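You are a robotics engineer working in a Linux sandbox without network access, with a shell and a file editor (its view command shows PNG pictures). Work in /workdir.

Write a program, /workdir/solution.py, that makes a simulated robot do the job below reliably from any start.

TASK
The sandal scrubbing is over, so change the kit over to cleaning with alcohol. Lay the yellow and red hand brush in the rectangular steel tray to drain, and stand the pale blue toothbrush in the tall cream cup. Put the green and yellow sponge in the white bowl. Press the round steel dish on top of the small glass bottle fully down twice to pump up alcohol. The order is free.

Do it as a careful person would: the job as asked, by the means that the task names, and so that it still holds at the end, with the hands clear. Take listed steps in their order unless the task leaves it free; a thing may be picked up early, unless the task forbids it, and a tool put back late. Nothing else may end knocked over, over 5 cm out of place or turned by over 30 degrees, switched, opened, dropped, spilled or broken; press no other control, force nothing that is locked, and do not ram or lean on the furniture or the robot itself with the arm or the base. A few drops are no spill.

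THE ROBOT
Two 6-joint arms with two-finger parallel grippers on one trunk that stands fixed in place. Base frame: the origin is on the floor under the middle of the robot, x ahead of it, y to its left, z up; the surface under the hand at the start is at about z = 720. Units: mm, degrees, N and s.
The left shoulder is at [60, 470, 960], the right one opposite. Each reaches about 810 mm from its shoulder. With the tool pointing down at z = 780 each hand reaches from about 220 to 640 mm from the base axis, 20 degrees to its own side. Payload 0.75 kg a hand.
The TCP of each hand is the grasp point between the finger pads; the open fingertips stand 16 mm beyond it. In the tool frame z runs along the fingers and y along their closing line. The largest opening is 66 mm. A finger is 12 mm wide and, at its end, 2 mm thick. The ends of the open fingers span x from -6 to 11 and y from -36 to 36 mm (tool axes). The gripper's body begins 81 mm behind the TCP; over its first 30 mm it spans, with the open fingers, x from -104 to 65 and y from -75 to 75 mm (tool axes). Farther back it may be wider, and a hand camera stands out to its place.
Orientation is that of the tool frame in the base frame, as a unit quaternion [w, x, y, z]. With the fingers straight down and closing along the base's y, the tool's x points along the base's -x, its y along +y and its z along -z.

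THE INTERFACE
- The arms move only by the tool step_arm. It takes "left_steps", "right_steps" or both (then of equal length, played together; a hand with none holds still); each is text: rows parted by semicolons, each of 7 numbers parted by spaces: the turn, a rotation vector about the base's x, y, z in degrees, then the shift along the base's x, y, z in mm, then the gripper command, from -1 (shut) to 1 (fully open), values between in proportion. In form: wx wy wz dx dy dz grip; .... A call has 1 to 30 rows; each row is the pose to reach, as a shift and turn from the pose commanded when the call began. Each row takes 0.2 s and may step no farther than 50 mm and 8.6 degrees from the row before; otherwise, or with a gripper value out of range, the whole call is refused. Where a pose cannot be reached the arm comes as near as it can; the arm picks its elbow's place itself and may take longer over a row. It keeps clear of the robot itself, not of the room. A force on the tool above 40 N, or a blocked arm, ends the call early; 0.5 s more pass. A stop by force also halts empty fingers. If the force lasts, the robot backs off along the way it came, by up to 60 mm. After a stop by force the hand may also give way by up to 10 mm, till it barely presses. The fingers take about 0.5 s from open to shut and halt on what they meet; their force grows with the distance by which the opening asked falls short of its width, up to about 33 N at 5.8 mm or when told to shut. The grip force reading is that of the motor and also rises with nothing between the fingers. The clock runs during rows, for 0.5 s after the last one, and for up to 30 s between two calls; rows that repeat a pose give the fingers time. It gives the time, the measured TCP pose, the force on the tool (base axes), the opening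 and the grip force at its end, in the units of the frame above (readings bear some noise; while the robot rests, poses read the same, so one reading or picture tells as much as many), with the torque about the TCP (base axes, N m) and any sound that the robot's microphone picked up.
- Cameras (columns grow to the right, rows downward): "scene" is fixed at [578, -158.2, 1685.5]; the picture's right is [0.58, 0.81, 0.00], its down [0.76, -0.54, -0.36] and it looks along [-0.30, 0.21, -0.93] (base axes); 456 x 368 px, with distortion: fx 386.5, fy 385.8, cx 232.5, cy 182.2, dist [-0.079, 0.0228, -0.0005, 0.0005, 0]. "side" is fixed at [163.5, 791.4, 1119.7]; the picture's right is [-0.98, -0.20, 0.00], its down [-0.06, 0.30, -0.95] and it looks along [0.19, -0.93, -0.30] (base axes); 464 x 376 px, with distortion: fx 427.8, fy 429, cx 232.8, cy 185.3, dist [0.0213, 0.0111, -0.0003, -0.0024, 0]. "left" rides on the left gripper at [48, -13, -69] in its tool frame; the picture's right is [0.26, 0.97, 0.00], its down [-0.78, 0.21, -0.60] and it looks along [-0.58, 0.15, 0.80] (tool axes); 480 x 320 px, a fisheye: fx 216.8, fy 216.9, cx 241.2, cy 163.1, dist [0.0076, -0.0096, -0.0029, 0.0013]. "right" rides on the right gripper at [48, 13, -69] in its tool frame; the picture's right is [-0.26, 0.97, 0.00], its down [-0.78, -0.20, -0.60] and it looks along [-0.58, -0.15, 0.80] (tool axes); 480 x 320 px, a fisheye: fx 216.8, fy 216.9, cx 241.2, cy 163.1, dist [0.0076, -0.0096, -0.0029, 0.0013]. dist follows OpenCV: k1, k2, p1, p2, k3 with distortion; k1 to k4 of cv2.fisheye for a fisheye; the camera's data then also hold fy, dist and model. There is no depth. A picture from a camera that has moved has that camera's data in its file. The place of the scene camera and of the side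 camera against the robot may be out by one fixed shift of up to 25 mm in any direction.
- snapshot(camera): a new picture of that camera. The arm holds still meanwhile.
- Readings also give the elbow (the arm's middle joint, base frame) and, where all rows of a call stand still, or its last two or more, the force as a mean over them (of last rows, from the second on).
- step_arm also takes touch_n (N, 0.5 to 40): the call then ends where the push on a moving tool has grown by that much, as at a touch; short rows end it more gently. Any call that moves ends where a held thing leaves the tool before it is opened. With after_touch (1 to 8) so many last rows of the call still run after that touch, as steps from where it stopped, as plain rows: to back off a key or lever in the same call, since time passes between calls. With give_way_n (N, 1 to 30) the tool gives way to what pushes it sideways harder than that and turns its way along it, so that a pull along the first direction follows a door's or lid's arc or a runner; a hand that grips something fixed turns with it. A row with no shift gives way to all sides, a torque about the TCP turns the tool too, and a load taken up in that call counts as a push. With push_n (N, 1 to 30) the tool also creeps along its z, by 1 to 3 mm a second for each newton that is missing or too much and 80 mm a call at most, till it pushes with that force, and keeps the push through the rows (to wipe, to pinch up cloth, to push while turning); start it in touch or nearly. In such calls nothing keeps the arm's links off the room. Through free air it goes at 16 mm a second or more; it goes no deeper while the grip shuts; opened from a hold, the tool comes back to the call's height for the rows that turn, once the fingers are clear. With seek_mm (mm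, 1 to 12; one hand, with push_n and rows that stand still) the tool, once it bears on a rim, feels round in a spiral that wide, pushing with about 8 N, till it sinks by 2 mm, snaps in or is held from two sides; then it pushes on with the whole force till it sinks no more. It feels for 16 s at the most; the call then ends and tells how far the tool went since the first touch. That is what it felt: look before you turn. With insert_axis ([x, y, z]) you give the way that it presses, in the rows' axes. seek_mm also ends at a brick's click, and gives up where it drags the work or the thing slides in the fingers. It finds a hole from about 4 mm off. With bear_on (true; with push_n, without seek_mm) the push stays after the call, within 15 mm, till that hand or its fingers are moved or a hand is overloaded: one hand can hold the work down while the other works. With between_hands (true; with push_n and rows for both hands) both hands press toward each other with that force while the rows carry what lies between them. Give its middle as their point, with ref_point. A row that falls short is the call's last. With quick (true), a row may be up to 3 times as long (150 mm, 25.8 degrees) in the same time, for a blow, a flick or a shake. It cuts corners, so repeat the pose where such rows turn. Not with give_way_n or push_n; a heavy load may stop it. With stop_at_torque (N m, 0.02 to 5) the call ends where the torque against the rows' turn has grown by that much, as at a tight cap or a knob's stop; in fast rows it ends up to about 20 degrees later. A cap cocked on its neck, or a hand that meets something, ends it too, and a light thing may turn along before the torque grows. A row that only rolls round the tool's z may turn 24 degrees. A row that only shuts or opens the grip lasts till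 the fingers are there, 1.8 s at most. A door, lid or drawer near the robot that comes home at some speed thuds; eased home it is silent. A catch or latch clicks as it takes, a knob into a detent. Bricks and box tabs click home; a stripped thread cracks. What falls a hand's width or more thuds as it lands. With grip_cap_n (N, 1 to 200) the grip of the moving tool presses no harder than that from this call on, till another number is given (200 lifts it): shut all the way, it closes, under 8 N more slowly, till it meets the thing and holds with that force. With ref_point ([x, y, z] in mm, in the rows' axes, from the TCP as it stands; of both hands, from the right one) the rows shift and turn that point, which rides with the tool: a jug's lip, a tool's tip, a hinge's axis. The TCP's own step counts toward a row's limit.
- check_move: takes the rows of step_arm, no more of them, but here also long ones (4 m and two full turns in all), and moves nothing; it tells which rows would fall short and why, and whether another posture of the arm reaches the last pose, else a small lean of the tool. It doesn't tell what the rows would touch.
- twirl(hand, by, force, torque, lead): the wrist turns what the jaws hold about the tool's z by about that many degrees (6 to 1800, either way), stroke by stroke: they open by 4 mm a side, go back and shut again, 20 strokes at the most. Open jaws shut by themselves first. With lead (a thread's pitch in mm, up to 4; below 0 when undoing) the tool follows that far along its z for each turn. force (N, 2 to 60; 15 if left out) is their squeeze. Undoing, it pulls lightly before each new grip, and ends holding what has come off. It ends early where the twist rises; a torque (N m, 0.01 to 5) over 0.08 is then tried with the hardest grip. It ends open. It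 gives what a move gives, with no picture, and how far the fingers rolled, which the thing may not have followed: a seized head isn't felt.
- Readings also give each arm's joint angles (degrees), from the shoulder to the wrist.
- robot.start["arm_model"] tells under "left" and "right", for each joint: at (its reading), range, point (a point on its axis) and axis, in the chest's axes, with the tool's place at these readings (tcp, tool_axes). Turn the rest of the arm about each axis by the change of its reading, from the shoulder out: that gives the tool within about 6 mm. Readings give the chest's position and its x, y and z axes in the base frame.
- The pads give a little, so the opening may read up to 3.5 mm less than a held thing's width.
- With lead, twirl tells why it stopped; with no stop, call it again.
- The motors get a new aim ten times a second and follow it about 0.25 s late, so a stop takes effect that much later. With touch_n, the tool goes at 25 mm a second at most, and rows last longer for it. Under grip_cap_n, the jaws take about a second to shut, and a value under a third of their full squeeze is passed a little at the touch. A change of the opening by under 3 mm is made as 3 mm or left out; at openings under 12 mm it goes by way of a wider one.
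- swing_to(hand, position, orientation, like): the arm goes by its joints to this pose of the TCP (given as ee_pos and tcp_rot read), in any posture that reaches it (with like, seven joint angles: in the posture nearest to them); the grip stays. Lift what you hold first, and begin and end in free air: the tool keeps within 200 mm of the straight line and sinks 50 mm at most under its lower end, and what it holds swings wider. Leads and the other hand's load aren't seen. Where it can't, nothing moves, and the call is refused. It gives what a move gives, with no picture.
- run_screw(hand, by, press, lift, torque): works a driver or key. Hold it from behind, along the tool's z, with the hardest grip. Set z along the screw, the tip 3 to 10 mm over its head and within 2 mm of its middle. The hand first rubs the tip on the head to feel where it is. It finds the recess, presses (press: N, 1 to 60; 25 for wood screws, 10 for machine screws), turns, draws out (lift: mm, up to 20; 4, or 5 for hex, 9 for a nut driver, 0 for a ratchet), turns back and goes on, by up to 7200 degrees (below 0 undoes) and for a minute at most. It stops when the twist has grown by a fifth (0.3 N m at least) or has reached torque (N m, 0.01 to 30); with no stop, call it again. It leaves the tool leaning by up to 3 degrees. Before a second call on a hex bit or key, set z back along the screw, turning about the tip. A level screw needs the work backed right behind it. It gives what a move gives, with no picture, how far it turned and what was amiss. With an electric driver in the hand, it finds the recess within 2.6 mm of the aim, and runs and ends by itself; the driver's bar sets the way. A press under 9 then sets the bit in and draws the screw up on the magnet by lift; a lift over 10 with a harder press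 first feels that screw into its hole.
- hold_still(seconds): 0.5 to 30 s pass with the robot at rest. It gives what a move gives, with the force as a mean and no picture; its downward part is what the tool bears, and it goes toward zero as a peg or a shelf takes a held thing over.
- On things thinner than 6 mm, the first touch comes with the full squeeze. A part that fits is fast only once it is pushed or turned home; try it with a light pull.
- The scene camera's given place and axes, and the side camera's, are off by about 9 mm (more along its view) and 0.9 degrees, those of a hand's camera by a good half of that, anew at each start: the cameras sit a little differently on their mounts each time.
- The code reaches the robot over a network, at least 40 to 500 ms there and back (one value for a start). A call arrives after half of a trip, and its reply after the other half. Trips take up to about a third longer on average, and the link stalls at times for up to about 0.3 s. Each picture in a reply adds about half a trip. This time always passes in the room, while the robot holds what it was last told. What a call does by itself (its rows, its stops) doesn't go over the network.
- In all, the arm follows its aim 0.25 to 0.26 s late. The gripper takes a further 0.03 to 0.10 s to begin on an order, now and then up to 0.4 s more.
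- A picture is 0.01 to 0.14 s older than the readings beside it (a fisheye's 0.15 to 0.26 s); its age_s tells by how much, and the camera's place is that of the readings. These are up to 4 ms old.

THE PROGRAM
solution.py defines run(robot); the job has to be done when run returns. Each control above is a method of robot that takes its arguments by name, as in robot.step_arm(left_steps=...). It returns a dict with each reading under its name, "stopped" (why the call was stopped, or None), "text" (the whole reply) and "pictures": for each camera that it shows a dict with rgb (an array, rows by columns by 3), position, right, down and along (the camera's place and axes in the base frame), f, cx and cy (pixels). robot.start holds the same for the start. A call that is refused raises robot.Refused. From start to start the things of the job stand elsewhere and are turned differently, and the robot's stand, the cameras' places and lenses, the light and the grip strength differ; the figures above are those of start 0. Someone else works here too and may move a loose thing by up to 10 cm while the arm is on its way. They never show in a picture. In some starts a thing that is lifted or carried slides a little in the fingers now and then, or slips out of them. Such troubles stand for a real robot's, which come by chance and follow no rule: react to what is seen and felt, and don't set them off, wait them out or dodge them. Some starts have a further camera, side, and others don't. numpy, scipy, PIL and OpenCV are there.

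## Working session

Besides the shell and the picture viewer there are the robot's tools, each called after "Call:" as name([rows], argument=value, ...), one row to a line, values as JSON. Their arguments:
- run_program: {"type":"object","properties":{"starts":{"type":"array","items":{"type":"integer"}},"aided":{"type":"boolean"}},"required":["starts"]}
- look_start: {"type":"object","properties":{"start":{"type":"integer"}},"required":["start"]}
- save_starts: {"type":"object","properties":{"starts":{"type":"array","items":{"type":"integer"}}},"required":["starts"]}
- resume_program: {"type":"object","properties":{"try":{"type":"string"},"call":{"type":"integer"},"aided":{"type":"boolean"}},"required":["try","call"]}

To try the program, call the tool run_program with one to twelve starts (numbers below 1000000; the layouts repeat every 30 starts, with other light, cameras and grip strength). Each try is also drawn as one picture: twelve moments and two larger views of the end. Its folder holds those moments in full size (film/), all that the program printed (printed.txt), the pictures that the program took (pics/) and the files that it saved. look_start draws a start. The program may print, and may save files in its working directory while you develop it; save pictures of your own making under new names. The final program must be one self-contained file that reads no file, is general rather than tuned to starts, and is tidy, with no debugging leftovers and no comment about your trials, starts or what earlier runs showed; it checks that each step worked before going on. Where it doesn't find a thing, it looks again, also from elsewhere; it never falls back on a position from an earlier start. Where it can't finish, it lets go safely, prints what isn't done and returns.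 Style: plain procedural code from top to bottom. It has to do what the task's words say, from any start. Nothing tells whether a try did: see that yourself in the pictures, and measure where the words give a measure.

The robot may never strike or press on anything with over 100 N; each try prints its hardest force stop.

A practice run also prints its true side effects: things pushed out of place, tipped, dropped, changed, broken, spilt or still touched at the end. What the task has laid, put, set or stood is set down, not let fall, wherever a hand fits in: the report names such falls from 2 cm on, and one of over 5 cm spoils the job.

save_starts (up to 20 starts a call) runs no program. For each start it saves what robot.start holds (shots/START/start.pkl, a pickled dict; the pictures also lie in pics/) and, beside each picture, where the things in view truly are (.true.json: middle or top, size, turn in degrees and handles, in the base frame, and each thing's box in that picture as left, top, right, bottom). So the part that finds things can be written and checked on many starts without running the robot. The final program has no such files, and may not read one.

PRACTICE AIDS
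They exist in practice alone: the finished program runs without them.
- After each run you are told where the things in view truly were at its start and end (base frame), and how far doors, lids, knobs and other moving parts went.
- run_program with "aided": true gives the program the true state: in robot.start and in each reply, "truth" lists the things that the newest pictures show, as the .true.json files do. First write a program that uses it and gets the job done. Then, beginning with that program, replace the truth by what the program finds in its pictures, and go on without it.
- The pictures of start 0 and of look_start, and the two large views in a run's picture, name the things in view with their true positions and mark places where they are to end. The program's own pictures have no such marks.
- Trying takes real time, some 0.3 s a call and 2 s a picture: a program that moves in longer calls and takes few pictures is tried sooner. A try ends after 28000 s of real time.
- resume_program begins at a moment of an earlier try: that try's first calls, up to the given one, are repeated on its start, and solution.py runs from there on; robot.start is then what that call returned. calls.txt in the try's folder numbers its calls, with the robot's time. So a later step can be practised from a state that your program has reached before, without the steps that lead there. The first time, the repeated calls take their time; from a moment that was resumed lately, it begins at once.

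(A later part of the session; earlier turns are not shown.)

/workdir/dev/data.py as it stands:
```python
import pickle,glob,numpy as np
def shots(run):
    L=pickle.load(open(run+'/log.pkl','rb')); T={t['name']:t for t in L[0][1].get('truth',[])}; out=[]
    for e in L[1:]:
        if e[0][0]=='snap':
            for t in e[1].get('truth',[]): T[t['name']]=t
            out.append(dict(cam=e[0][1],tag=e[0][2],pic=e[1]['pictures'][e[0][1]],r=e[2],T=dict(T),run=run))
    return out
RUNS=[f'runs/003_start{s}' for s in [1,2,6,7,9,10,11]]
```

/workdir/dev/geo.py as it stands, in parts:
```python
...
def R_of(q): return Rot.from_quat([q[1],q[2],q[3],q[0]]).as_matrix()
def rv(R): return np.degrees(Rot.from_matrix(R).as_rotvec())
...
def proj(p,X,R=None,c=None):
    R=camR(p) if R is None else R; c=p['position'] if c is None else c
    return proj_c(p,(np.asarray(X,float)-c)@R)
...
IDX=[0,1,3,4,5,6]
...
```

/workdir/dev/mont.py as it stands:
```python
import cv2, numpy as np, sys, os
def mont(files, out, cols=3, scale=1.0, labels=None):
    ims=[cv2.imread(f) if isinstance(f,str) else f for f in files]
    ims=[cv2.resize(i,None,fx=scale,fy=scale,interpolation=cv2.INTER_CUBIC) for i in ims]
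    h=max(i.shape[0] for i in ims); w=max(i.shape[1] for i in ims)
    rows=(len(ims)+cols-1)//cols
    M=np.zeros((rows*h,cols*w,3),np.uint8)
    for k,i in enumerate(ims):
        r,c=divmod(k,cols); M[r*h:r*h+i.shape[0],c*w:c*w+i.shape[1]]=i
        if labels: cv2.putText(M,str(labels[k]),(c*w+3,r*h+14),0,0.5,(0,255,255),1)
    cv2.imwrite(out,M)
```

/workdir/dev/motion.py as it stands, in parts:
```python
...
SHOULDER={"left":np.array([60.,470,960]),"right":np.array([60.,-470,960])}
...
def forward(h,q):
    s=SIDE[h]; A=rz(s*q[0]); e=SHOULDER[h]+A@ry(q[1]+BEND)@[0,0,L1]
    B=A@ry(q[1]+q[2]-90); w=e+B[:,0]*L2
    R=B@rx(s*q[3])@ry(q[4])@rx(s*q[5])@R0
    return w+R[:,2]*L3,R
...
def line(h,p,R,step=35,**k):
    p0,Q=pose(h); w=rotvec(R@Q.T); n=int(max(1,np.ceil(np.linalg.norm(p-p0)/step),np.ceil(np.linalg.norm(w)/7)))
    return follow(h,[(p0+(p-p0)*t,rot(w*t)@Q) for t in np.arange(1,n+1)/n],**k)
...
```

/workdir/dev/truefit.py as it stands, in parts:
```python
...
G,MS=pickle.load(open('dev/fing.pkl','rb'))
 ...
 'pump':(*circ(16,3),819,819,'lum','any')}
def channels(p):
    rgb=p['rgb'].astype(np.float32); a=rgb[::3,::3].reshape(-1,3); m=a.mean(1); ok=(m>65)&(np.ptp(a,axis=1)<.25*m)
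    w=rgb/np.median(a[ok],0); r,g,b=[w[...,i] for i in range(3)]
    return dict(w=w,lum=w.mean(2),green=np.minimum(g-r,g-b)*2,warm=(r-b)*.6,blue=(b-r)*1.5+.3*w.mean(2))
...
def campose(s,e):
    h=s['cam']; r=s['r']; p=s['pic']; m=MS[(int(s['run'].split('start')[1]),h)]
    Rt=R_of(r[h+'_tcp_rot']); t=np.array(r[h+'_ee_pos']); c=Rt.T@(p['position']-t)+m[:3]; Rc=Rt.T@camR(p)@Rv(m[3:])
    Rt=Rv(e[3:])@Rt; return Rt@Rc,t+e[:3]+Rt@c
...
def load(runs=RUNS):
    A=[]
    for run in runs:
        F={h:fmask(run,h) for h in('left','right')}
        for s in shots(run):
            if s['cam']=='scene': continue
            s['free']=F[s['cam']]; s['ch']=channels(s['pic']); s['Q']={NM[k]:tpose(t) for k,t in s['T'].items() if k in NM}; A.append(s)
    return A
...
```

View /workdir/view/a.png

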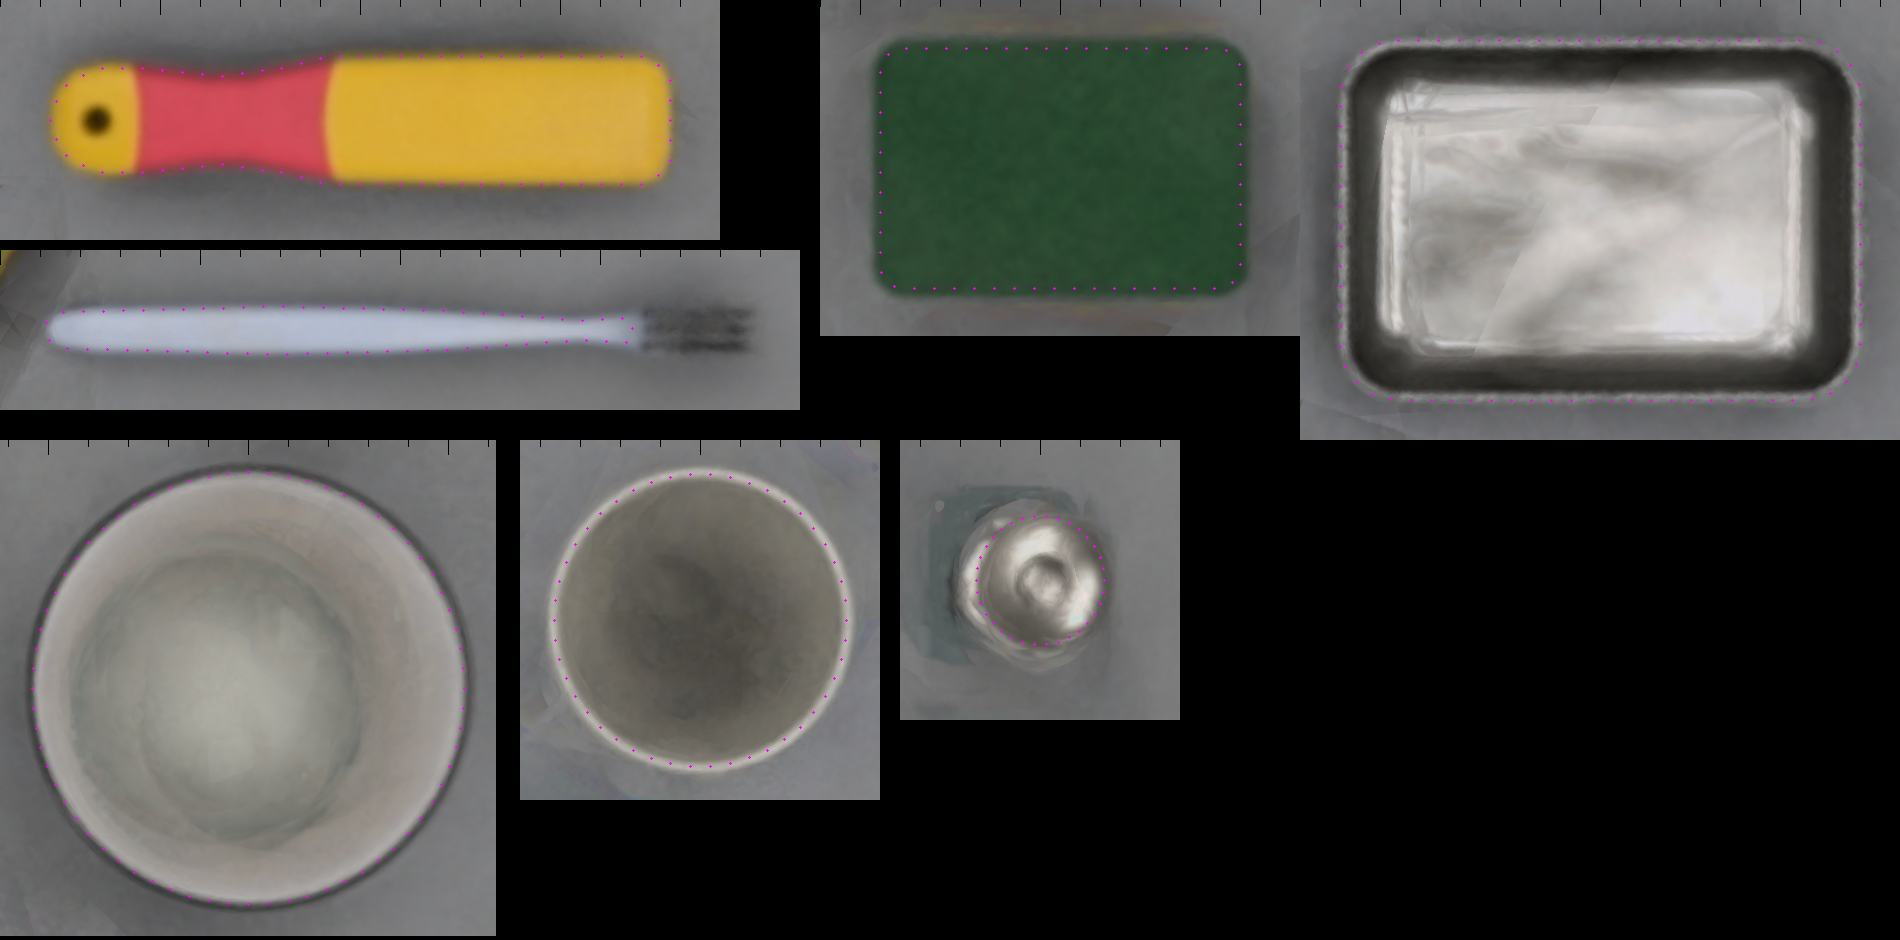

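```bash
cd /workdir; cat > dev/errm.py <<'E'
import sys; sys.path.insert(0,'dev')
from truefit import *
import motion as mo
A=load(); E=pickle.load(open('dev/E2.pkl','rb'))
def jac(h,q):
    p,R=mo.forward(h,q); return np.array([np.r_[mo.forward(h,q+d)[0]-p,rv(mo.forward(h,q+d)[1]@R.T)]/.01 for d in np.eye(6)*.01]).T,p,R
def basis(s,kind):
    h=s['cam']; q=np.array(s['r'][h+'_joint angles'])[IDX]; J,p,R=jac(h,q)
    B=[J]; sg=[np.full(6,2.)]
    if 'm' in kind: # camera mount turn about the finger tips
        B.append(np.r_[np.zeros((3,3)),R]); sg.append(np.full(3,.4))
    if 't' in kind: B.append(np.r_[np.eye(3),np.zeros((3,3))]); sg.append(np.full(3,10.))
    if 'T' in kind: B.append(np.r_[R,np.zeros((3,3))]); sg.append(np.full(3,2.))
    if 'g' in kind:
        a=np.radians(q[1]+11.3); b=np.radians(q[1]+q[2]-90); hz=np.array([np.cos(np.radians(q[0])),mo.SIDE[h]*np.sin(np.radians(q[0])),0]); w=R[:,2]@hz
        t3=w*.15; t2=np.cos(b)*.45+t3; t1=np.sin(a)*.7+t2
        B.append(np.c_[J[:,1]*(t1-.7),J[:,2]*(t2-.45),J[:,4]*t3]); sg.append(np.array([2,2,4.]))
    if 'b' in kind: B.append(np.r_[np.array([np.cross(d,p-mo.SHOULDER[h])*np.pi/180 for d in np.eye(3)]).T,np.eye(3)][:,:2]); sg.append(np.full(2,1.))
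    return np.hstack(B),np.concatenate(sg)
Qn=np.diag(np.array([1,1,1,.2,.2,.2])**2)
for kind in ['','m','mt','mg','mtg','mtgT','mtgTb']:
    res=[];X=[]
    for run in RUNS:
        for h in('left','right'):
            I=[i for i in E if A[i]['run']==run and A[i]['cam']==h]; H=0;g=0
            for i in I:
                B,sg=basis(A[i],kind); W=np.linalg.inv(E[i][1]+Qn); H=H+B.T@W@B; g=g+B.T@W@E[i][0]
            x=np.linalg.solve(H+np.diag(1/sg**2),g); X.append(x)
            for i in I:
                B,_=basis(A[i],kind); W=np.linalg.inv(E[i][1]+Qn); r=E[i][0]-B@x
                res.append(np.r_[Qn@W@r,r@W@r, *(r if np.sqrt(np.diag(E[i][1]))[:3].max()<1.2 else [np.nan]*6)])
    res=np.array(res); print(kind,'chi2',np.median(res[:,6]).round(1),res[:,6].mean().round(1),'good',np.nanstd(res[:,7:],0),np.isfinite(res[:,7]).sum())
    if kind in('mtg','m'): print(np.array(X).round(1)); print(np.mean(X,0),np.std(X,0))
E
python3 dev/errm.py
```

```text
 chi2 3.7 6.9 good [0.96 1.1  0.84 0.3  0.31 0.16] 33
m chi2 3.3 5.7 good [0.92 1.1  0.85 0.2  0.27 0.16] 33
[[-0.8  0.4 -0.7  1.   1.8  1.5  0.1 -0.4 -0.1]
 [-0.3  0.8 -1.8 -0.5  3.1  0.4 -0.3  0.2  0. ]
 [ 1.6  0.4 -0.4 -3.8 -0.5  0.7  0.1 -0.  -0. ]
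 [-0.9  0.5 -1.   1.1  2.2  1.9 -0.2 -0.4  0.1]
 [-0.9 -0.1 -0.2  1.9  0.7  0.7  0.2  0.2 -0. ]
 [-0.   0.3 -0.4 -0.4  0.6  0.6 -0.1 -0.1  0. ]
 [ 1.3  1.2 -1.7 -3.2  1.3 -1.5  0.2 -0.6  0.1]
 [-0.7 -0.1 -0.   1.6  0.4  1.5 -0.2  0.2  0.1]
 [-0.8 -0.1 -0.   2.   0.5 -3.9 -0.1 -0.2  0.2]
 [ 0.8 -0.3  0.4 -0.9 -1.4 -1.8 -0.5  0.  -0.1]
 [ 0.9 -0.5  0.4 -0.6 -1.3 -3.  -0.2 -0.2  0.1]
 [-0.8 -0.4  0.7  2.3 -0.8  3.8 -0.1 -0.1  0.2]
 [-1.1  0.1 -0.5  1.7  1.8  0.2 -0.1 -0.2 -0. ]
 [-1.  -0.7  0.3  3.1  0.   1.3  0.1 -0.4  0.1]]
[-0.2   0.11 -0.36  0.37  0.6   0.16 -0.09 -0.13  0.04] [0.9  0.51 0.73 1.96 1.31 1.98 0.19 0.24 0.07]
mt chi2 2.1 4.0 good [0.78 0.73 0.68 0.19 0.24 0.15] 33
mg chi2 3.2 5.2 good [0.89 1.09 0.7  0.2  0.27 0.16] 33
mtg chi2 2.0 3.9 good [0.72 0.71 0.68 0.19 0.23 0.15] 33
[[-0.1  0.2 -0.6  1.1  1.9  2.1  0.  -0.3 -0.1  6.8  4.2 -0.3  0.4 -1.1  0.3]
 [ 0.2 -0.2  0.1 -0.4  2.4  0.9 -0.2  0.4  0.   8.7  0.7  1.5  0.2 -0.2  0.1]
 [ 1.4  0.2 -0.6 -3.8 -0.3  0.6  0.1 -0.  -0.  -1.  -0.6 -1.9  0.4 -0.9  0.3]
 [-0.4  0.3 -0.   1.2  1.8  2.4 -0.2 -0.6  0.1  6.3 -0.9  1.9 -0.7  0.4 -2.2]
 [-0.9  0.8 -0.7  1.9  0.4  0.6  0.2  0.2 -0.  -2.   2.1  3.9 -0.7 -0.3 -0.2]
 [ 0.2  0.3  0.3 -0.4  0.3  0.8 -0.3  0.   0.   4.2 -0.1  3.2 -0.3  0.1  0.1]
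 [ 0.8  0.6 -0.9 -3.4  1.3 -1.9  0.2 -0.7  0.1  0.4 -6.3 -0.3  0.2 -1.7  0.4]
 [-0.3 -0.2  0.4  1.6  0.1  1.9 -0.2  0.2  0.1  3.6 -1.9  1.  -0.   0.   0.5]
 [-0.7  0.2 -0.2  2.1  0.4 -3.8 -0.1 -0.2  0.2  0.3  2.1  1.   0.  -1.   0.1]
 [ 0.5  0.4  0.  -0.9 -1.8 -2.1 -0.5  0.  -0.1 -3.9 -0.4  4.  -0.2  0.4  0.7]
 [ 0.3  0.2 -0.4 -0.6 -1.3 -3.6 -0.2 -0.2  0.1 -6.6  0.   1.1  0.  -0.1  0.2]
 [-0.4 -0.4  0.7  2.3 -0.9  4.1 -0.1 -0.1  0.2  2.1 -2.4  0.4  0.3 -0.3  0.1]
 [-0.3  1.3 -1.4  1.8  1.6  0.9 -0.  -0.  -0.   4.3  7.8  5.8 -0.3  1.1 -2.7]
 [-0.3  0.4 -1.6  3.   0.9  1.9 -0.1 -0.2  0.1  1.1 -8.3 -2.1 -0.5  0.4 -1.8]]
[ 0.01  0.29 -0.35  0.4   0.48  0.34 -0.1  -0.11  0.04  1.73 -0.28  1.38 -0.09 -0.22 -0.28] [0.59 0.43 0.66 1.99 1.21 2.24 0.17 0.28 0.08 4.13 3.84 2.18 0.35 0.72 1.05]
mtgT chi2 1.6 3.3 good [0.78 0.58 0.67 0.18 0.27 0.15] 33
mtgTb chi2 1.5 2.7 good [0.74 0.52 0.75 0.14 0.23 0.16] 33
```

```bash
cd /workdir; python3 - <<'E'
import sys; sys.path.insert(0,'dev')
from geo import *
from mont import *
import pickle
# side views resampled onto planes through the tool, 10 mm grid
ims=[]
for s,h,ax in [(6,'right',1),(6,'left',1),(0,'left',0),(9,'right',0),(5,'right',0),(10,'left',0)]:
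    d=pickle.load(open(f'shots/{s}/start.pkl','rb')); p=d['pictures']['side']; R=R_of(d[h+'_tcp_rot']); t=np.array(d[h+'_ee_pos'])
    a,z=np.meshgrid(np.arange(-160,160,.55),np.arange(-230,40,.55)); X=t+a[...,None]*R[:,ax]+z[...,None]*R[:,2]
    im=cv2.remap(p['rgb'],proj(p,X).astype(np.float32),None,cv2.INTER_CUBIC); im=(255*(im/255.)**.55).astype(np.uint8)[...,::-1].copy()
    for v in range(-150,160,50): cv2.line(im,(int((v+160)/.55),0),(int((v+160)/.55),999),(0,0,255) if v==0 else (255,160,0),1)
    for v in range(-200,40,50): cv2.line(im,(0,int((v+230)/.55)),(999,int((v+230)/.55)),(0,0,255) if v==0 else (255,160,0),1)
    ims.append(im)
mont(ims,'view/a.png',3,1,['y','y','x','x','x','x'])
E
```

```text
(no output)
```

View /workdir/view/a.png

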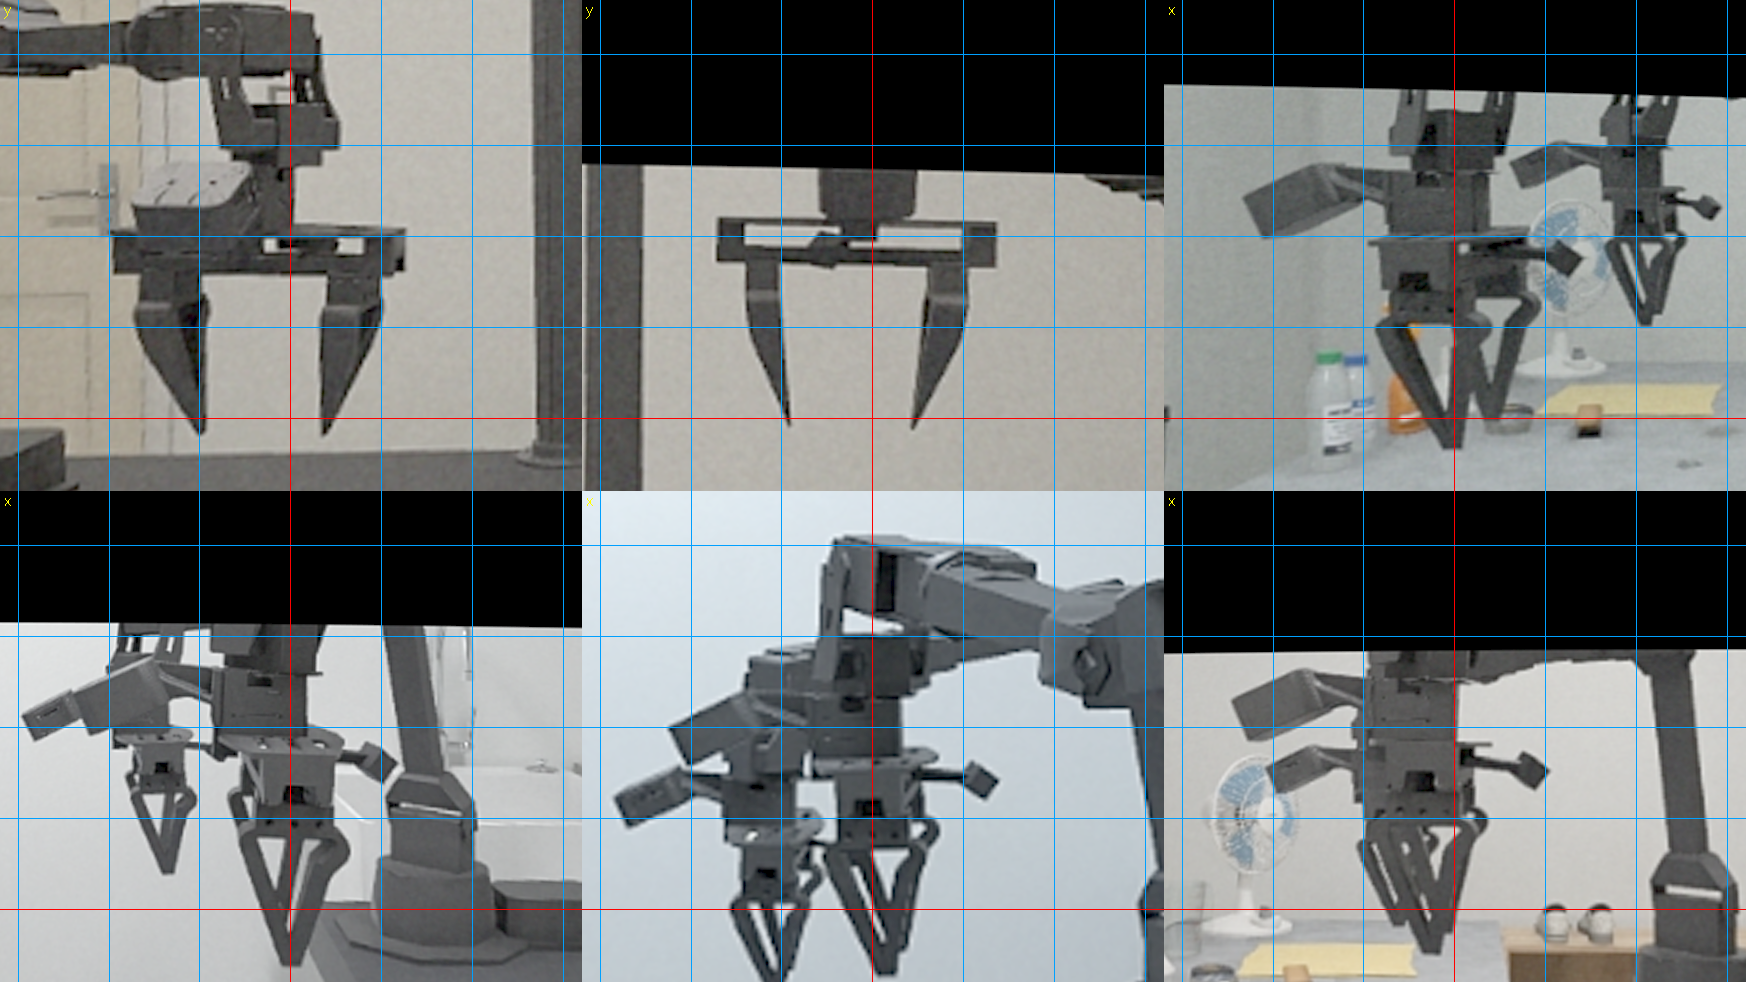

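```bash
cd /workdir; mkdir -p src; cat > src/a_head.py <<'E'
"""Puts the hand brush, the toothbrush and the sponge away and pumps the alcohol bottle twice.

The hand cameras find the things by their outlines. The same fits calibrate the arms'
joint readings, so that things and fingertips are known in one frame. Units: mm, degrees, N.
"""
import cv2
import numpy as np
from scipy.ndimage import map_coordinates
from scipy.spatial.transform import Rotation

TABLE = 720.0
UP = np.array([0.0, 0.0, 1.0])
HANDS = ("left", "right")
OTHER = {"left": "right", "right": "left"}
SIDE = {"left": -1.0, "right": 1.0}

state = {}


class Trouble(Exception):
    """A step did not work; the text says why."""


def rot(vector):
    return cv2.Rodrigues(np.radians(np.asarray(vector, float)))[0]


def rotvec(matrix):
    return np.degrees(Rotation.from_matrix(matrix).as_rotvec())


def unit(vector):
    return vector / np.linalg.norm(vector, axis=-1, keepdims=True)


def heading(yaw):
    return np.array([np.cos(np.radians(yaw)), np.sin(np.radians(yaw)), 0.0])


# ---------------------------------------------------------------- arm geometry

SHOULDER = {"left": np.array([60.0, 470.0, 960.0]), "right": np.array([60.0, -470.0, 960.0])}
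UPPER_ARM, FOREARM, HAND_LENGTH, ARM_BEND = 305.9, 300.0, 200.0, 11.31
LIMITS = np.array([[-120, 120], [-60, 68], [18, 165], [-150, 150], [14, 122], [-170, 170]], float)
WRIST_TO_TOOL = np.array([[0.0, 0.0, 1.0], [0.0, 1.0, 0.0], [-1.0, 0.0, 0.0]])
DOWN = np.diag([-1.0, 1.0, -1.0])
TIP = np.array([4.0, 0.0, 16.0])


def forward(hand, q):
    """Place and axes of the tool at these joint angles."""
    side = SIDE[hand]
    waist = rot([0, 0, side * q[0]])
    elbow = SHOULDER[hand] + waist @ rot([0, q[1] + ARM_BEND, 0]) @ (UP * UPPER_ARM)
    forearm = waist @ rot([0, q[1] + q[2] - 90, 0])
    axes = (forearm @ rot([side * q[3], 0, 0]) @ rot([0, q[4], 0]) @ rot([side * q[5], 0, 0])
            @ WRIST_TO_TOOL)
    return elbow + forearm[:, 0] * FOREARM + axes[:, 2] * HAND_LENGTH, axes


def inverse(hand, place, axes):
    """Joint angles for a tool pose; the arm is stretched toward a pose that is too far."""
    side = SIDE[hand]
    wrist = place - axes[:, 2] * HAND_LENGTH - SHOULDER[hand]
    span = np.clip(np.linalg.norm(wrist), 50.0, UPPER_ARM + FOREARM - 0.5)
    waist = np.degrees(np.arctan2(wrist[1], wrist[0]))
    rise = np.arctan2(wrist[2], np.hypot(wrist[0], wrist[1]))
    upper = np.arccos((UPPER_ARM ** 2 + span ** 2 - FOREARM ** 2) / (2 * UPPER_ARM * span))
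    lower = np.arccos((FOREARM ** 2 + span ** 2 - UPPER_ARM ** 2) / (2 * FOREARM * span))
    shoulder = 90 - np.degrees(rise + upper) - ARM_BEND
    pitch = np.degrees(lower - rise)
    m = (rot([0, 0, waist]) @ rot([0, pitch, 0])).T @ axes @ WRIST_TO_TOOL.T
    return np.array([side * waist, shoulder, pitch + 90 - shoulder,
                     side * np.degrees(np.arctan2(m[1, 0], -m[2, 0])),
                     np.degrees(np.arccos(np.clip(m[0, 0], -1, 1))),
                     side * np.degrees(np.arctan2(m[0, 1], m[0, 2]))])


E
cat > src/b_model.py <<'E'
# ---------------------------------------------------------------- what the things look like

def curve(corners, step, closed=True):
    """Evenly spaced points on a counter-clockwise polyline, with their outward normals."""
    corners = np.array([*corners, corners[0]] if closed else corners, float)
    along = np.r_[0, np.cumsum(np.linalg.norm(np.diff(corners, axis=0), axis=1))]
    count = round(along[-1] / step)
    at = (np.arange(count) + 0.5) * along[-1] / count
    points, ahead, behind = (np.c_[np.interp(at + d, along, corners[:, 0]), np.interp(at + d, along, corners[:, 1])]
                             for d in (0, 1, -1))
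    return points, unit(ahead - behind) @ [[0, -1], [1, 0]]


def rounded(half_length, half_width, radius, step=5.0):
    corners = [np.array([sx * (half_length - radius), sy * (half_width - radius)]) + radius * heading(90 * k + a)[:2]
               for k, (sx, sy) in enumerate([(1, 1), (-1, 1), (-1, -1), (1, -1)]) for a in range(0, 91, 5)]
    return curve(corners, step)


def ring(radius, step=5.0):
    return rounded(radius, radius, radius, step)


def mirrored(profile, step=5.0, closed=True):
    """Outline from half widths along the length, running from the +x end round to it."""
    return curve([(x, w) for x, w in profile[::-1]] + [(x, -w) for x, w in profile], step, closed)


def edge(outline, far, near, channel, kind, least):
    """An outline's heights where it faces away from and toward the camera, and how it shows."""
    return dict(points=outline[0], normals=outline[1], far=TABLE + far, near=TABLE + near,
                channel=channel, kind=kind, least=least)


EDGES = {
    "sponge": [edge(rounded(46.6, 31.6, 8), 30.4, 25.3, "green", "rise", 0.08)],
    "brush": [edge(mirrored([(-77.3, 2), (-75, 7.5), (-70.5, 11.5), (-64, 13.3), (-55, 13), (-35, 10.8),
                             (-22, 12.5), (-8, 15.7), (71, 15.7), (75.5, 14), (77.3, 10)]),
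                   20.5, 16.3, "warm", "rise", 0.15),
              edge(curve([(-8, -11), (-8, 11)], 2.5, False), 23, 23, "red", "rise", 0.12),
              edge(curve([(-55.5, 9), (-55.5, -9)], 2.5, False), 23, 23, "red", "rise", 0.12)],
    "toothbrush": [edge(mirrored([(-88.3, 1), (-86.5, 3.3), (-82, 4.7), (-60, 5.3), (-35, 5.9), (-10, 5.6),
                                  (10, 4.7), (30, 3.2), (45, 2.5), (52, 2.8)], 5.0, False),
                        5.5, 4.4, "blue", "rise", 0.05),
                   edge(rounded(13.5, 5, 1, 4.0) + np.array([[[74.5, 0]], [[0, 0]]]), 13, 7, "light", "fall", 0.08)],
    "tray": [edge(rounded(63.1, 43.1, 12), 17, 18.5, "light", "fall", 0.12)],
    "bowl": [edge(ring(54.8), 59.4, 57.4, "light", "valley", 0.035)],
    "cup": [edge(ring(37.0, 4.0), 94.2, 94.2, "light", "ridge", 0.035)],
    "pump": [edge(ring(16.0, 2.5), 98.5, 98.5, "light", "any", 0.07)],
}
SYMMETRY = {"sponge": 180, "brush": 360, "toothbrush": 360, "tray": 180, "bowl": 0, "cup": 0, "pump": 0}
THINGS = tuple(EDGES)

# Half length, half width, corner radius and height of the room that each thing takes up.
BULK = {"sponge": (47, 32, 8, 32), "brush": (78, 16, 8, 24), "toothbrush": (89, 6, 4, 15),
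        "tray": (65, 45, 14, 18), "bowl": (55, 55, 55, 59), "cup": (38, 38, 38, 95),
        "pump": (33, 33, 33, 101)}

# Silhouette of the finger near the hand camera and of the far one: x, outward from the pad, z.
FINGER_EDGES = np.array([[[15.85, 11.58, -15], [10.28, -0.75, 13.31], [-1.56, -0.09, 16.44], [-5.53, 0.09, -20]],
                         [[15.68, 11.55, -15], [9.09, -0.08, 15.54], [-1.06, -0.02, 15.71], [-8.76, 0.02, -20]]])
# Cuts through a finger: z, x from and to, outward from the pad from and to.
FINGER_CUTS = np.array([[16, -2, 10, 0, 2], [-15, -10, 17, 0, 13], [-42, -22, 24, 1, 24],
                        [-50, -25, 33, 2, 27], [-58, -25, 33, 3, 28], [-66, -22, 24, 6, 27],
                        [-81, -20, 22, 8, 27]], float)


# ---------------------------------------------------------------- the estimate

# For each hand: errors of its six joint readings, of its base's place and of its camera's aim,
# and a passing error of the tool's pose. For each thing: x, y and yaw.
HAND_SPREAD = np.array([0.9, 0.6, 0.8, 2.2, 1.4, 2.2, 3, 3, 2.5, 0.3, 0.3, 0.3, 0.9, 0.9, 0.9, 0.22, 0.22, 0.18])
SLOT = {hand: 18 * k + np.arange(18) for k, hand in enumerate(HANDS)}
SLOT.update({name: 36 + 3 * k + np.arange(3) for k, name in enumerate(THINGS)})


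def begin(robot):
    spread = np.r_[HAND_SPREAD, HAND_SPREAD, np.full(3 * len(THINGS), 100.0)]
    state.update(robot=robot, reading=robot.start, mean=np.zeros(len(spread)), cov=np.diag(spread ** 2),
                 known=set(), stowed=set(), mount={}, white={}, held=dict.fromkeys(HANDS),
                 opening=dict.fromkeys(HANDS, 66.0), play={hand: np.zeros(6) for hand in HANDS})


def forget(slots, values, spread):
    """Starts these entries of the estimate afresh."""
    state["mean"][slots] = values
    state["cov"][slots, :] = 0
    state["cov"][:, slots] = 0
    state["cov"][slots, slots] = np.square(spread)


def where(name):
    return state["mean"][SLOT[name]].copy()


def joints(hand):
    return np.array(state["reading"][hand + "_joint angles"], float)[[0, 1, 3, 4, 5, 6]]


def width(hand):
    return float(state["reading"][hand + "_width"])


def tool_pose(hand, mean=None):
    """Where the tool truly is, as far as the estimate tells."""
    error = (state["mean"] if mean is None else mean)[SLOT[hand]]
    q = joints(hand)
    place, axes = forward(hand, q + error[:6])
    rounding = state["reading"][hand + "_ee_pos"] - forward(hand, q)[0]
    return place + rounding + error[6:9] + error[12:15], rot(error[15:18]) @ axes


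def joints_for(hand, place, axes):
    """The joint readings at which the tool truly has this pose."""
    error = state["mean"][SLOT[hand]]
    return inverse(hand, place - error[6:9] - error[12:15], rot(-error[15:18]) @ axes) - error[:6]


def reachable(hand, place, axes, margin=0.0):
    q = joints_for(hand, place, axes)
    return bool(np.all(q > LIMITS[:, 0] + margin) and np.all(q < LIMITS[:, 1] - margin))


def mount_pose(hand, mean=None):
    """The hand camera in the tool's frame."""
    place, axes = state["mount"][hand]
    turn = rot((state["mean"] if mean is None else mean)[SLOT[hand][9:12]])
    return TIP + turn @ (place - TIP), turn @ axes


def camera_pose(hand, mean=None):
    place, axes = tool_pose(hand, mean)
    lens, lens_axes = mount_pose(hand, mean)
    return place + axes @ lens, axes @ lens_axes


E
cat > src/c_vision.py <<'E'
# ---------------------------------------------------------------- pictures

def project(picture, camera, points):
    """Pixels of points in a fisheye picture."""
    local = (points - camera[0]) @ camera[1]
    radius = np.hypot(local[..., 0], local[..., 1]) + 1e-9
    angle = np.arctan2(radius, local[..., 2])
    scale = angle * np.polyval([*picture["dist"][3::-1], 1], np.minimum(angle, 1.4) ** 2) / radius
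    return local[..., :2] * scale[..., None] * [picture["f"], picture["fy"]] + [picture["cx"], picture["cy"]]


def project_edge(picture, camera, points, tangents):
    """Pixels of points on an edge, and the edge's normals in the picture."""
    pixels = project(picture, camera, points)
    return pixels, unit(project(picture, camera, points + 0.2 * tangents) - pixels) @ [[0, 1], [-1, 0]]


def sample(image, pixels):
    return map_coordinates(image, [pixels[..., 1], pixels[..., 0]], order=1, mode="nearest")


def contrast(kind, inner, middle, outer):
    """How strongly three values across an edge show that kind of edge."""
    if kind == "ridge":
        return middle - np.maximum(inner, outer)
    if kind == "valley":
        return np.minimum(inner, outer) - middle
    return {"rise": inner - outer, "fall": outer - inner, "any": np.abs(inner - outer)}[kind]


def nearest_edges(image, kind, pixels, normals, reach):
    """The strongest edge within reach along each normal: its pixel and its contrast."""
    offsets = np.arange(-reach - 0.5, reach + 0.6, 0.5)
    across = normals[:, None] * (2.0 if kind in ("ridge", "valley") else 1.25)
    line = pixels[:, None] + normals[:, None] * offsets[:, None]
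    score = contrast(kind, sample(image, line - across), sample(image, line), sample(image, line + across))
    best = 1 + (score * (1 - 0.3 * (offsets / reach) ** 2))[:, 1:-1].argmax(1)
    before, peak, after = (score[np.arange(len(best)), best + d] for d in (-1, 0, 1))
    shift = np.clip(0.5 * (before - after) / np.minimum(before - 2 * peak + after, -1e-6), -1, 1)
    return pixels + normals * (offsets[best] + 0.5 * shift)[:, None], peak


def slopes(function, at, step=0.01):
    """A function's value and its Jacobian."""
    value = function(at)
    return value, np.array([(function(at + d) - value) / step for d in np.eye(len(at)) * step]).T


def calibrate_mount(hand, pictures):
    """Places the hand camera on the tool by the outline of the open fingers."""
    picture = pictures[-1]
    image = np.minimum(np.max([p["rgb"].max(2) for p in pictures], 0), 130).astype(np.float32)
    image = cv2.GaussianBlur(image, (0, 0), 0.6)
    place, axes = forward(hand, joints(hand))
    given = axes.T @ (picture["position"] - place)
    u, _, v = np.linalg.svd(axes.T @ np.array([picture["right"], picture["down"], picture["along"]]).T)
    points, tangents = [], []
    for corners, side in zip(FINGER_EDGES, (SIDE[hand], -SIDE[hand])):
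        corners = (corners + [0, width(hand) / 2, 0]) * [1, side, 1]
        for a, b, count in zip(corners, corners[1:], (12, 5, 12)):
            points += [a + (b - a) * t for t in (np.arange(count) + 0.8) / (count + 0.6)]
            tangents += [unit(b - a) * side] * count
    points, tangents = np.array(points), np.array(tangents)
    shift = np.zeros(3)
    for reach in (24, 18, 12, 7, 4, 3, 2.5):
        pixels, normals = project_edge(picture, (given + shift, u @ v), points, tangents)
        found, strength = nearest_edges(image, "fall", pixels, -normals, reach)
        good = (strength > 18) & (sample(image, found + 3 * normals) < 70)
        for _ in range(3):
            miss, slope = slopes(lambda s: ((project(picture, (given + s, u @ v), points) - found) * normals).sum(1),
                                 shift)
            weight = good / (1 + (6 * miss / reach) ** 2)
            shift -= np.linalg.solve(slope.T @ (slope * weight[:, None]) + np.eye(3) / 25,
                                     slope.T @ (miss * weight) + shift / 25)
    state["mount"][hand] = (given + shift, u @ v)
    return np.mean(good & (np.abs(miss) < 1)) > 0.6


def paint_out(mask, picture, camera, points):
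    """Blanks the convex hull of these points in a mask."""
    pixels = np.clip(project(picture, camera, points), -2000, 2000).astype(np.int32)
    cv2.fillConvexPoly(mask, cv2.convexHull(pixels), 0)


def bulk_points(name, pose):
    """Points round the foot and the top of a thing that stands at this pose."""
    rim = rounded(*BULK[name][:3], 12.0)[0] @ rot([0, 0, pose[2]])[:2, :2].T + pose[:2]
    return np.vstack([np.c_[rim, np.full(len(rim), z)] for z in (TABLE, TABLE + BULK[name][3])])


def take_view(hand):
    """A picture of a hand camera, its colour channels and the part that the fingers leave free."""
    picture = state["robot"].snapshot(camera=hand)["pictures"][hand]
    rgb = picture["rgb"].astype(np.float32)
    rows, columns = np.indices(rgb.shape[:2])
    free = (np.hypot(columns - picture["cx"], rows - picture["cy"]) < 230).astype(np.uint8)
    free[[0, -1]] = 0
    cuts = np.array([[[x, y + width(hand) / 2, z] for x in (x0, x1) for y in (y0, y1)]
                     for z, x0, x1, y0, y1 in FINGER_CUTS])
    for side in (1, -1):
        for a, b in zip(cuts, cuts[1:]):
            paint_out(free, picture, mount_pose(hand), np.vstack([a, b]) * [1, side, 1])
    free = cv2.erode(free, np.ones((5, 5), np.uint8))
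    camera = camera_pose(hand)
    grid = np.array([[x, y, TABLE] for x in range(260, 560, 8) for y in range(-520, 520, 8)], float)
    pixels = project(picture, camera, grid)
    pixels = pixels[sample(free, pixels) > 0].astype(int)
    colours = rgb[pixels[:, 1], pixels[:, 0]]
    colours = colours[(np.ptp(colours, axis=1) < 0.25 * colours.mean(1)) & (colours.mean(1) > 55)]
    if len(colours) > 40 or hand not in state["white"]:
        state["white"][hand] = np.median(colours, 0) if len(colours) else np.full(3, 120.0)
    red, green, blue = cv2.split(cv2.GaussianBlur(rgb / state["white"][hand], (0, 0), 0.6).astype(np.float32))
    light = (red + green + blue) / 3
    channels = dict(light=light, green=2 * np.minimum(green - red, green - blue).clip(0), warm=0.6 * (red - blue),
                    red=np.minimum(red - green, 2.5 * (red - green) - 1.5 * (red - blue)).clip(0),
                    blue=1.5 * (blue - red).clip(0, 0.4) + 0.3 * light)
    return dict(hand=hand, picture=picture, free=free, channels=channels)


def free_for(view, name):
    """The part of a picture in which nothing is known to stand in front of this thing."""
    free = view["free"].copy()
    camera = camera_pose(view["hand"])
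    for other in state["known"] - {name}:
        nearer = np.linalg.norm(where(other)[:2] - camera[0][:2]) < np.linalg.norm(where(name)[:2] - camera[0][:2])
        if BULK[other][3] > 50 and (BULK[name][3] < 50 or nearer):
            paint_out(free, view["picture"], camera, bulk_points(other, where(other)))
    return free


def edge_points(group, pose, lens):
    """An outline's points and tangents in the base frame, as a camera at this place sees it."""
    turn = rot([0, 0, pose[2]])[:2, :2]
    points, normals = group["points"] @ turn.T + pose[:2], group["normals"] @ turn.T
    facing = ((lens[:2] - points) * normals).sum(1) / (lens[2] - group["far"])
    height = group["far"] + (group["near"] - group["far"]) * np.clip(0.5 + 4 * facing, 0, 1)
    return np.c_[points, height], np.c_[-normals[:, 1], normals[:, 0], np.zeros(len(points))]


def search(view, name, free, middle, half, yaws):
    """Slides a thing's outline over a top view of the table; gives the pose that fits best."""
    camera = camera_pose(view["hand"])
    cell = 1 if name == "pump" else 2
    border = int(np.hypot(*BULK[name][:2])) // 2 * 2 + 4
    half = np.ceil(np.asarray(half) / 2).astype(int) * 2
    xs, ys = (middle[k] + np.arange(-half[k] - border, half[k] + border + cell) for k in (0, 1))
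    layers = []
    for group in EDGES[name]:
        plane = np.stack([*np.meshgrid(xs, ys, indexing="ij"), np.zeros((len(xs), len(ys)))], -1)
        pixels = project(view["picture"], camera, plane + UP * (group["far"] + group["near"]) / 2).astype(np.float32)
        top = cv2.remap(view["channels"][group["channel"]], pixels, None, cv2.INTER_LINEAR)
        seen = cv2.remap(free, pixels, None, cv2.INTER_NEAREST).astype(np.float32)
        gap = float(np.clip((camera[0][2] - group["far"]) / 95, 1.5, 4.0))
        maps = []
        for k in range(16):
            dx, dy = gap * heading(22.5 * k)[:2]
            inner, outer = (cv2.warpAffine(top, np.array([[1, 0, s * dy], [0, 1, s * dx]]), top.shape[::-1])
                            for s in (1, -1))
            strength = np.clip(contrast(group["kind"], inner, top, outer) / group["least"] - 0.5, 0, 1)
            strength = cv2.dilate(strength * seen, np.ones((cell + 1, cell + 1), np.uint8))
            maps.append(np.ascontiguousarray(((strength - 0.35) * seen)[::cell, ::cell]))
        layers.append(maps)
    rows, columns = 2 * half // cell + 1
    best = (-np.inf, None)
    for yaw in yaws:
        turn = rot([0, 0, yaw])[:2, :2]
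        total = np.zeros((rows, columns), np.float32)
        for group, maps in zip(EDGES[name], layers):
            normals = group["normals"] @ turn.T
            bins = np.round(np.degrees(np.arctan2(normals[:, 1], normals[:, 0])) / 22.5).astype(int) % 16
            for (i, j), k in zip(np.round((group["points"] @ turn.T + border) / cell).astype(int), bins):
                total += maps[k][i:i + rows, j:j + columns]
        i, j = np.unravel_index(total.argmax(), total.shape)
        if total[i, j] > best[0]:
            best = (total[i, j], np.array([middle[0] - half[0] + i * cell, middle[1] - half[1] + j * cell, yaw]))
    return best[1]


def match(view, name, free, camera, pose, reach):
    """Edges of the picture near a thing's outline: for each point its pixel, normal and flags."""
    parts = []
    for group in EDGES[name]:
        pixels, normals = project_edge(view["picture"], camera, *edge_points(group, pose, camera[0]))
        found, strength = nearest_edges(view["channels"][group["channel"]], group["kind"], pixels, normals, reach)
        seen = (sample(free, pixels) > 0) & (sample(free, found) > 0)
        parts.append((found, normals, seen, seen & (strength > group["least"])))
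    return [np.concatenate(column) for column in zip(*parts)]


def misses(view, name, camera, pose, matched):
    """How many pixels each outline point lies off the edge that it was matched with."""
    points = np.vstack([edge_points(group, pose, camera[0])[0] for group in EDGES[name]])
    return ((project(view["picture"], camera, points) - matched[0]) * matched[1]).sum(1)


def refine(view, slots, sightings):
    """Fits the given entries of the estimate to the edges matched for each thing; changes nothing."""
    prior, mean = state["mean"], state["mean"].copy()
    information = np.linalg.inv(state["cov"])
    sightings = dict(sightings)
    for reach in (0, 0, 4, 2.5, 2):
        def all_misses(values):
            trial = mean.copy()
            trial[slots] = values
            camera = camera_pose(view["hand"], trial)
            return np.concatenate([misses(view, name, camera, trial[SLOT[name]], matched)
                                   for name, (_, matched) in sightings.items()])
        if reach:
            camera = camera_pose(view["hand"], mean)
            sightings = {name: (free, match(view, name, free, camera, mean[SLOT[name]], reach))
                         for name, (free, _) in sightings.items()}
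        miss, slope = slopes(all_misses, mean[slots])
        weight = np.concatenate([matched[3] * 60 / len(matched[3]) for _, matched in sightings.values()])
        weight = weight / (1 + (4 * miss / reach) ** 2) if reach else weight
        normal, gradient = information.copy(), information @ (mean - prior)
        normal[np.ix_(slots, slots)] += slope.T @ (slope * weight[:, None])
        gradient[slots] += slope.T @ (miss * weight)
        mean -= np.linalg.solve(normal, gradient)
    return mean, np.linalg.inv(normal), sightings


def sight(view, name, free, middle, half, yaws):
    """Looks for a thing in a part of the table: its pose, matched edges, share seen and share that fits."""
    pose = search(view, name, free, middle, half, yaws)
    camera = camera_pose(view["hand"])
    lean = np.zeros(3)
    doubt = np.sqrt(np.diag(state["cov"])[SLOT[view["hand"]][3:6]]).mean()
    spread = np.array([10, 10, 10, 0.3 + doubt, 0.3 + doubt, 2 + 3 * doubt])

    def leaned(values):
        turn = rot([values[3], values[4], 0])
        pivot = np.r_[pose[:2], TABLE]
        return pivot + turn @ (camera[0] - pivot) + UP * values[5], turn @ camera[1]

    values = np.r_[np.zeros(3), lean]
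    for reach in (5, 3, 2):
        matched = match(view, name, free, leaned(values), pose + values[:3], reach)
        for _ in range(2):
            miss, slope = slopes(lambda v: misses(view, name, leaned(v), pose + v[:3], matched), values)
            weight = matched[3] / (1 + (3 * miss / reach) ** 2)
            values -= np.linalg.solve(slope.T @ (slope * weight[:, None]) + np.diag(spread ** -2),
                                      slope.T @ (miss * weight) + values / spread ** 2)
    fits = matched[3] & (np.abs(miss) < 1.0)
    return pose + values[:3], (*matched[:3], fits), matched[2].mean(), fits.sum() / max(matched[2].sum(), 1)


E
cat > dev/vtest1.py <<'E'
import sys,pickle,time; sys.path.insert(0,'dev')
from data import *
from mont import mont
exec(''.join(open(f'src/{n}.py').read() for n in ['a_head','b_model','c_vision']))
np.set_printoptions(suppress=True,linewidth=200,precision=2)
from truefit import tpose,MS
NM={'yellow hand brush':'brush','steel dish for used swabs':'tray','pale blue toothbrush':'toothbrush','cream brush cup':'cup','sponge':'sponge','white bowl':'bowl','steel pump dish':'pump'}
class Fake:
    def snapshot(s,camera): return {'pictures':{camera:s.pic}}
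if __name__=='__main__':
    L=pickle.load(open('runs/002_start0/log.pkl','rb')); rb=Fake(); rb.start=L[0][1]; begin(rb); ims=[]
    for h in HANDS: print(calibrate_mount(h,[rb.start['pictures'][h]]),state['mount'][h][0],MS[(0,h)])
    for tag,r in L:
        if tag[0]=='move': state['reading']=r
        if tag[0]=='snap' and tag[1]!='scene' and 'taken' in r and (width(tag[1])<60 or len(ims) in (0,5)):
            rb.pic=r['pictures'][tag[1]]; v=take_view(tag[1]); im=(255*(rb.pic['rgb']/255.)**.6).astype(np.uint8)[...,::-1].copy()
            cv2.drawContours(im,cv2.findContours(v['free'],cv2.RETR_LIST,cv2.CHAIN_APPROX_NONE)[0],-1,(0,0,255),1); ims.append(im)
    for s in (1,2):
        rb.start=pickle.load(open(f'shots/{s}/start.pkl','rb')); begin(rb); h='left' if s==1 else 'right'; calibrate_mount(h,[rb.start['pictures'][h]])
        rb.pic=rb.start['pictures'][h]; v=take_view(h); im=(255*(rb.pic['rgb']/255.)**.6).astype(np.uint8)[...,::-1].copy()
        cv2.drawContours(im,cv2.findContours(v['free'],cv2.RETR_LIST,cv2.CHAIN_APPROX_NONE)[0],-1,(0,0,255),1); ims.append(im)
    mont(ims,'view/a.png',4,.9)
E
python3 dev/vtest1.py
```

```text
False [ 65.5  -11.61 -74.76] [ 3.25 -1.05 -8.76 -0.04  0.01  0.36]
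False [ 36.22  11.14 -68.1 ] [ 1.19 -1.31  5.32 -0.06  0.1  -0.29]
```

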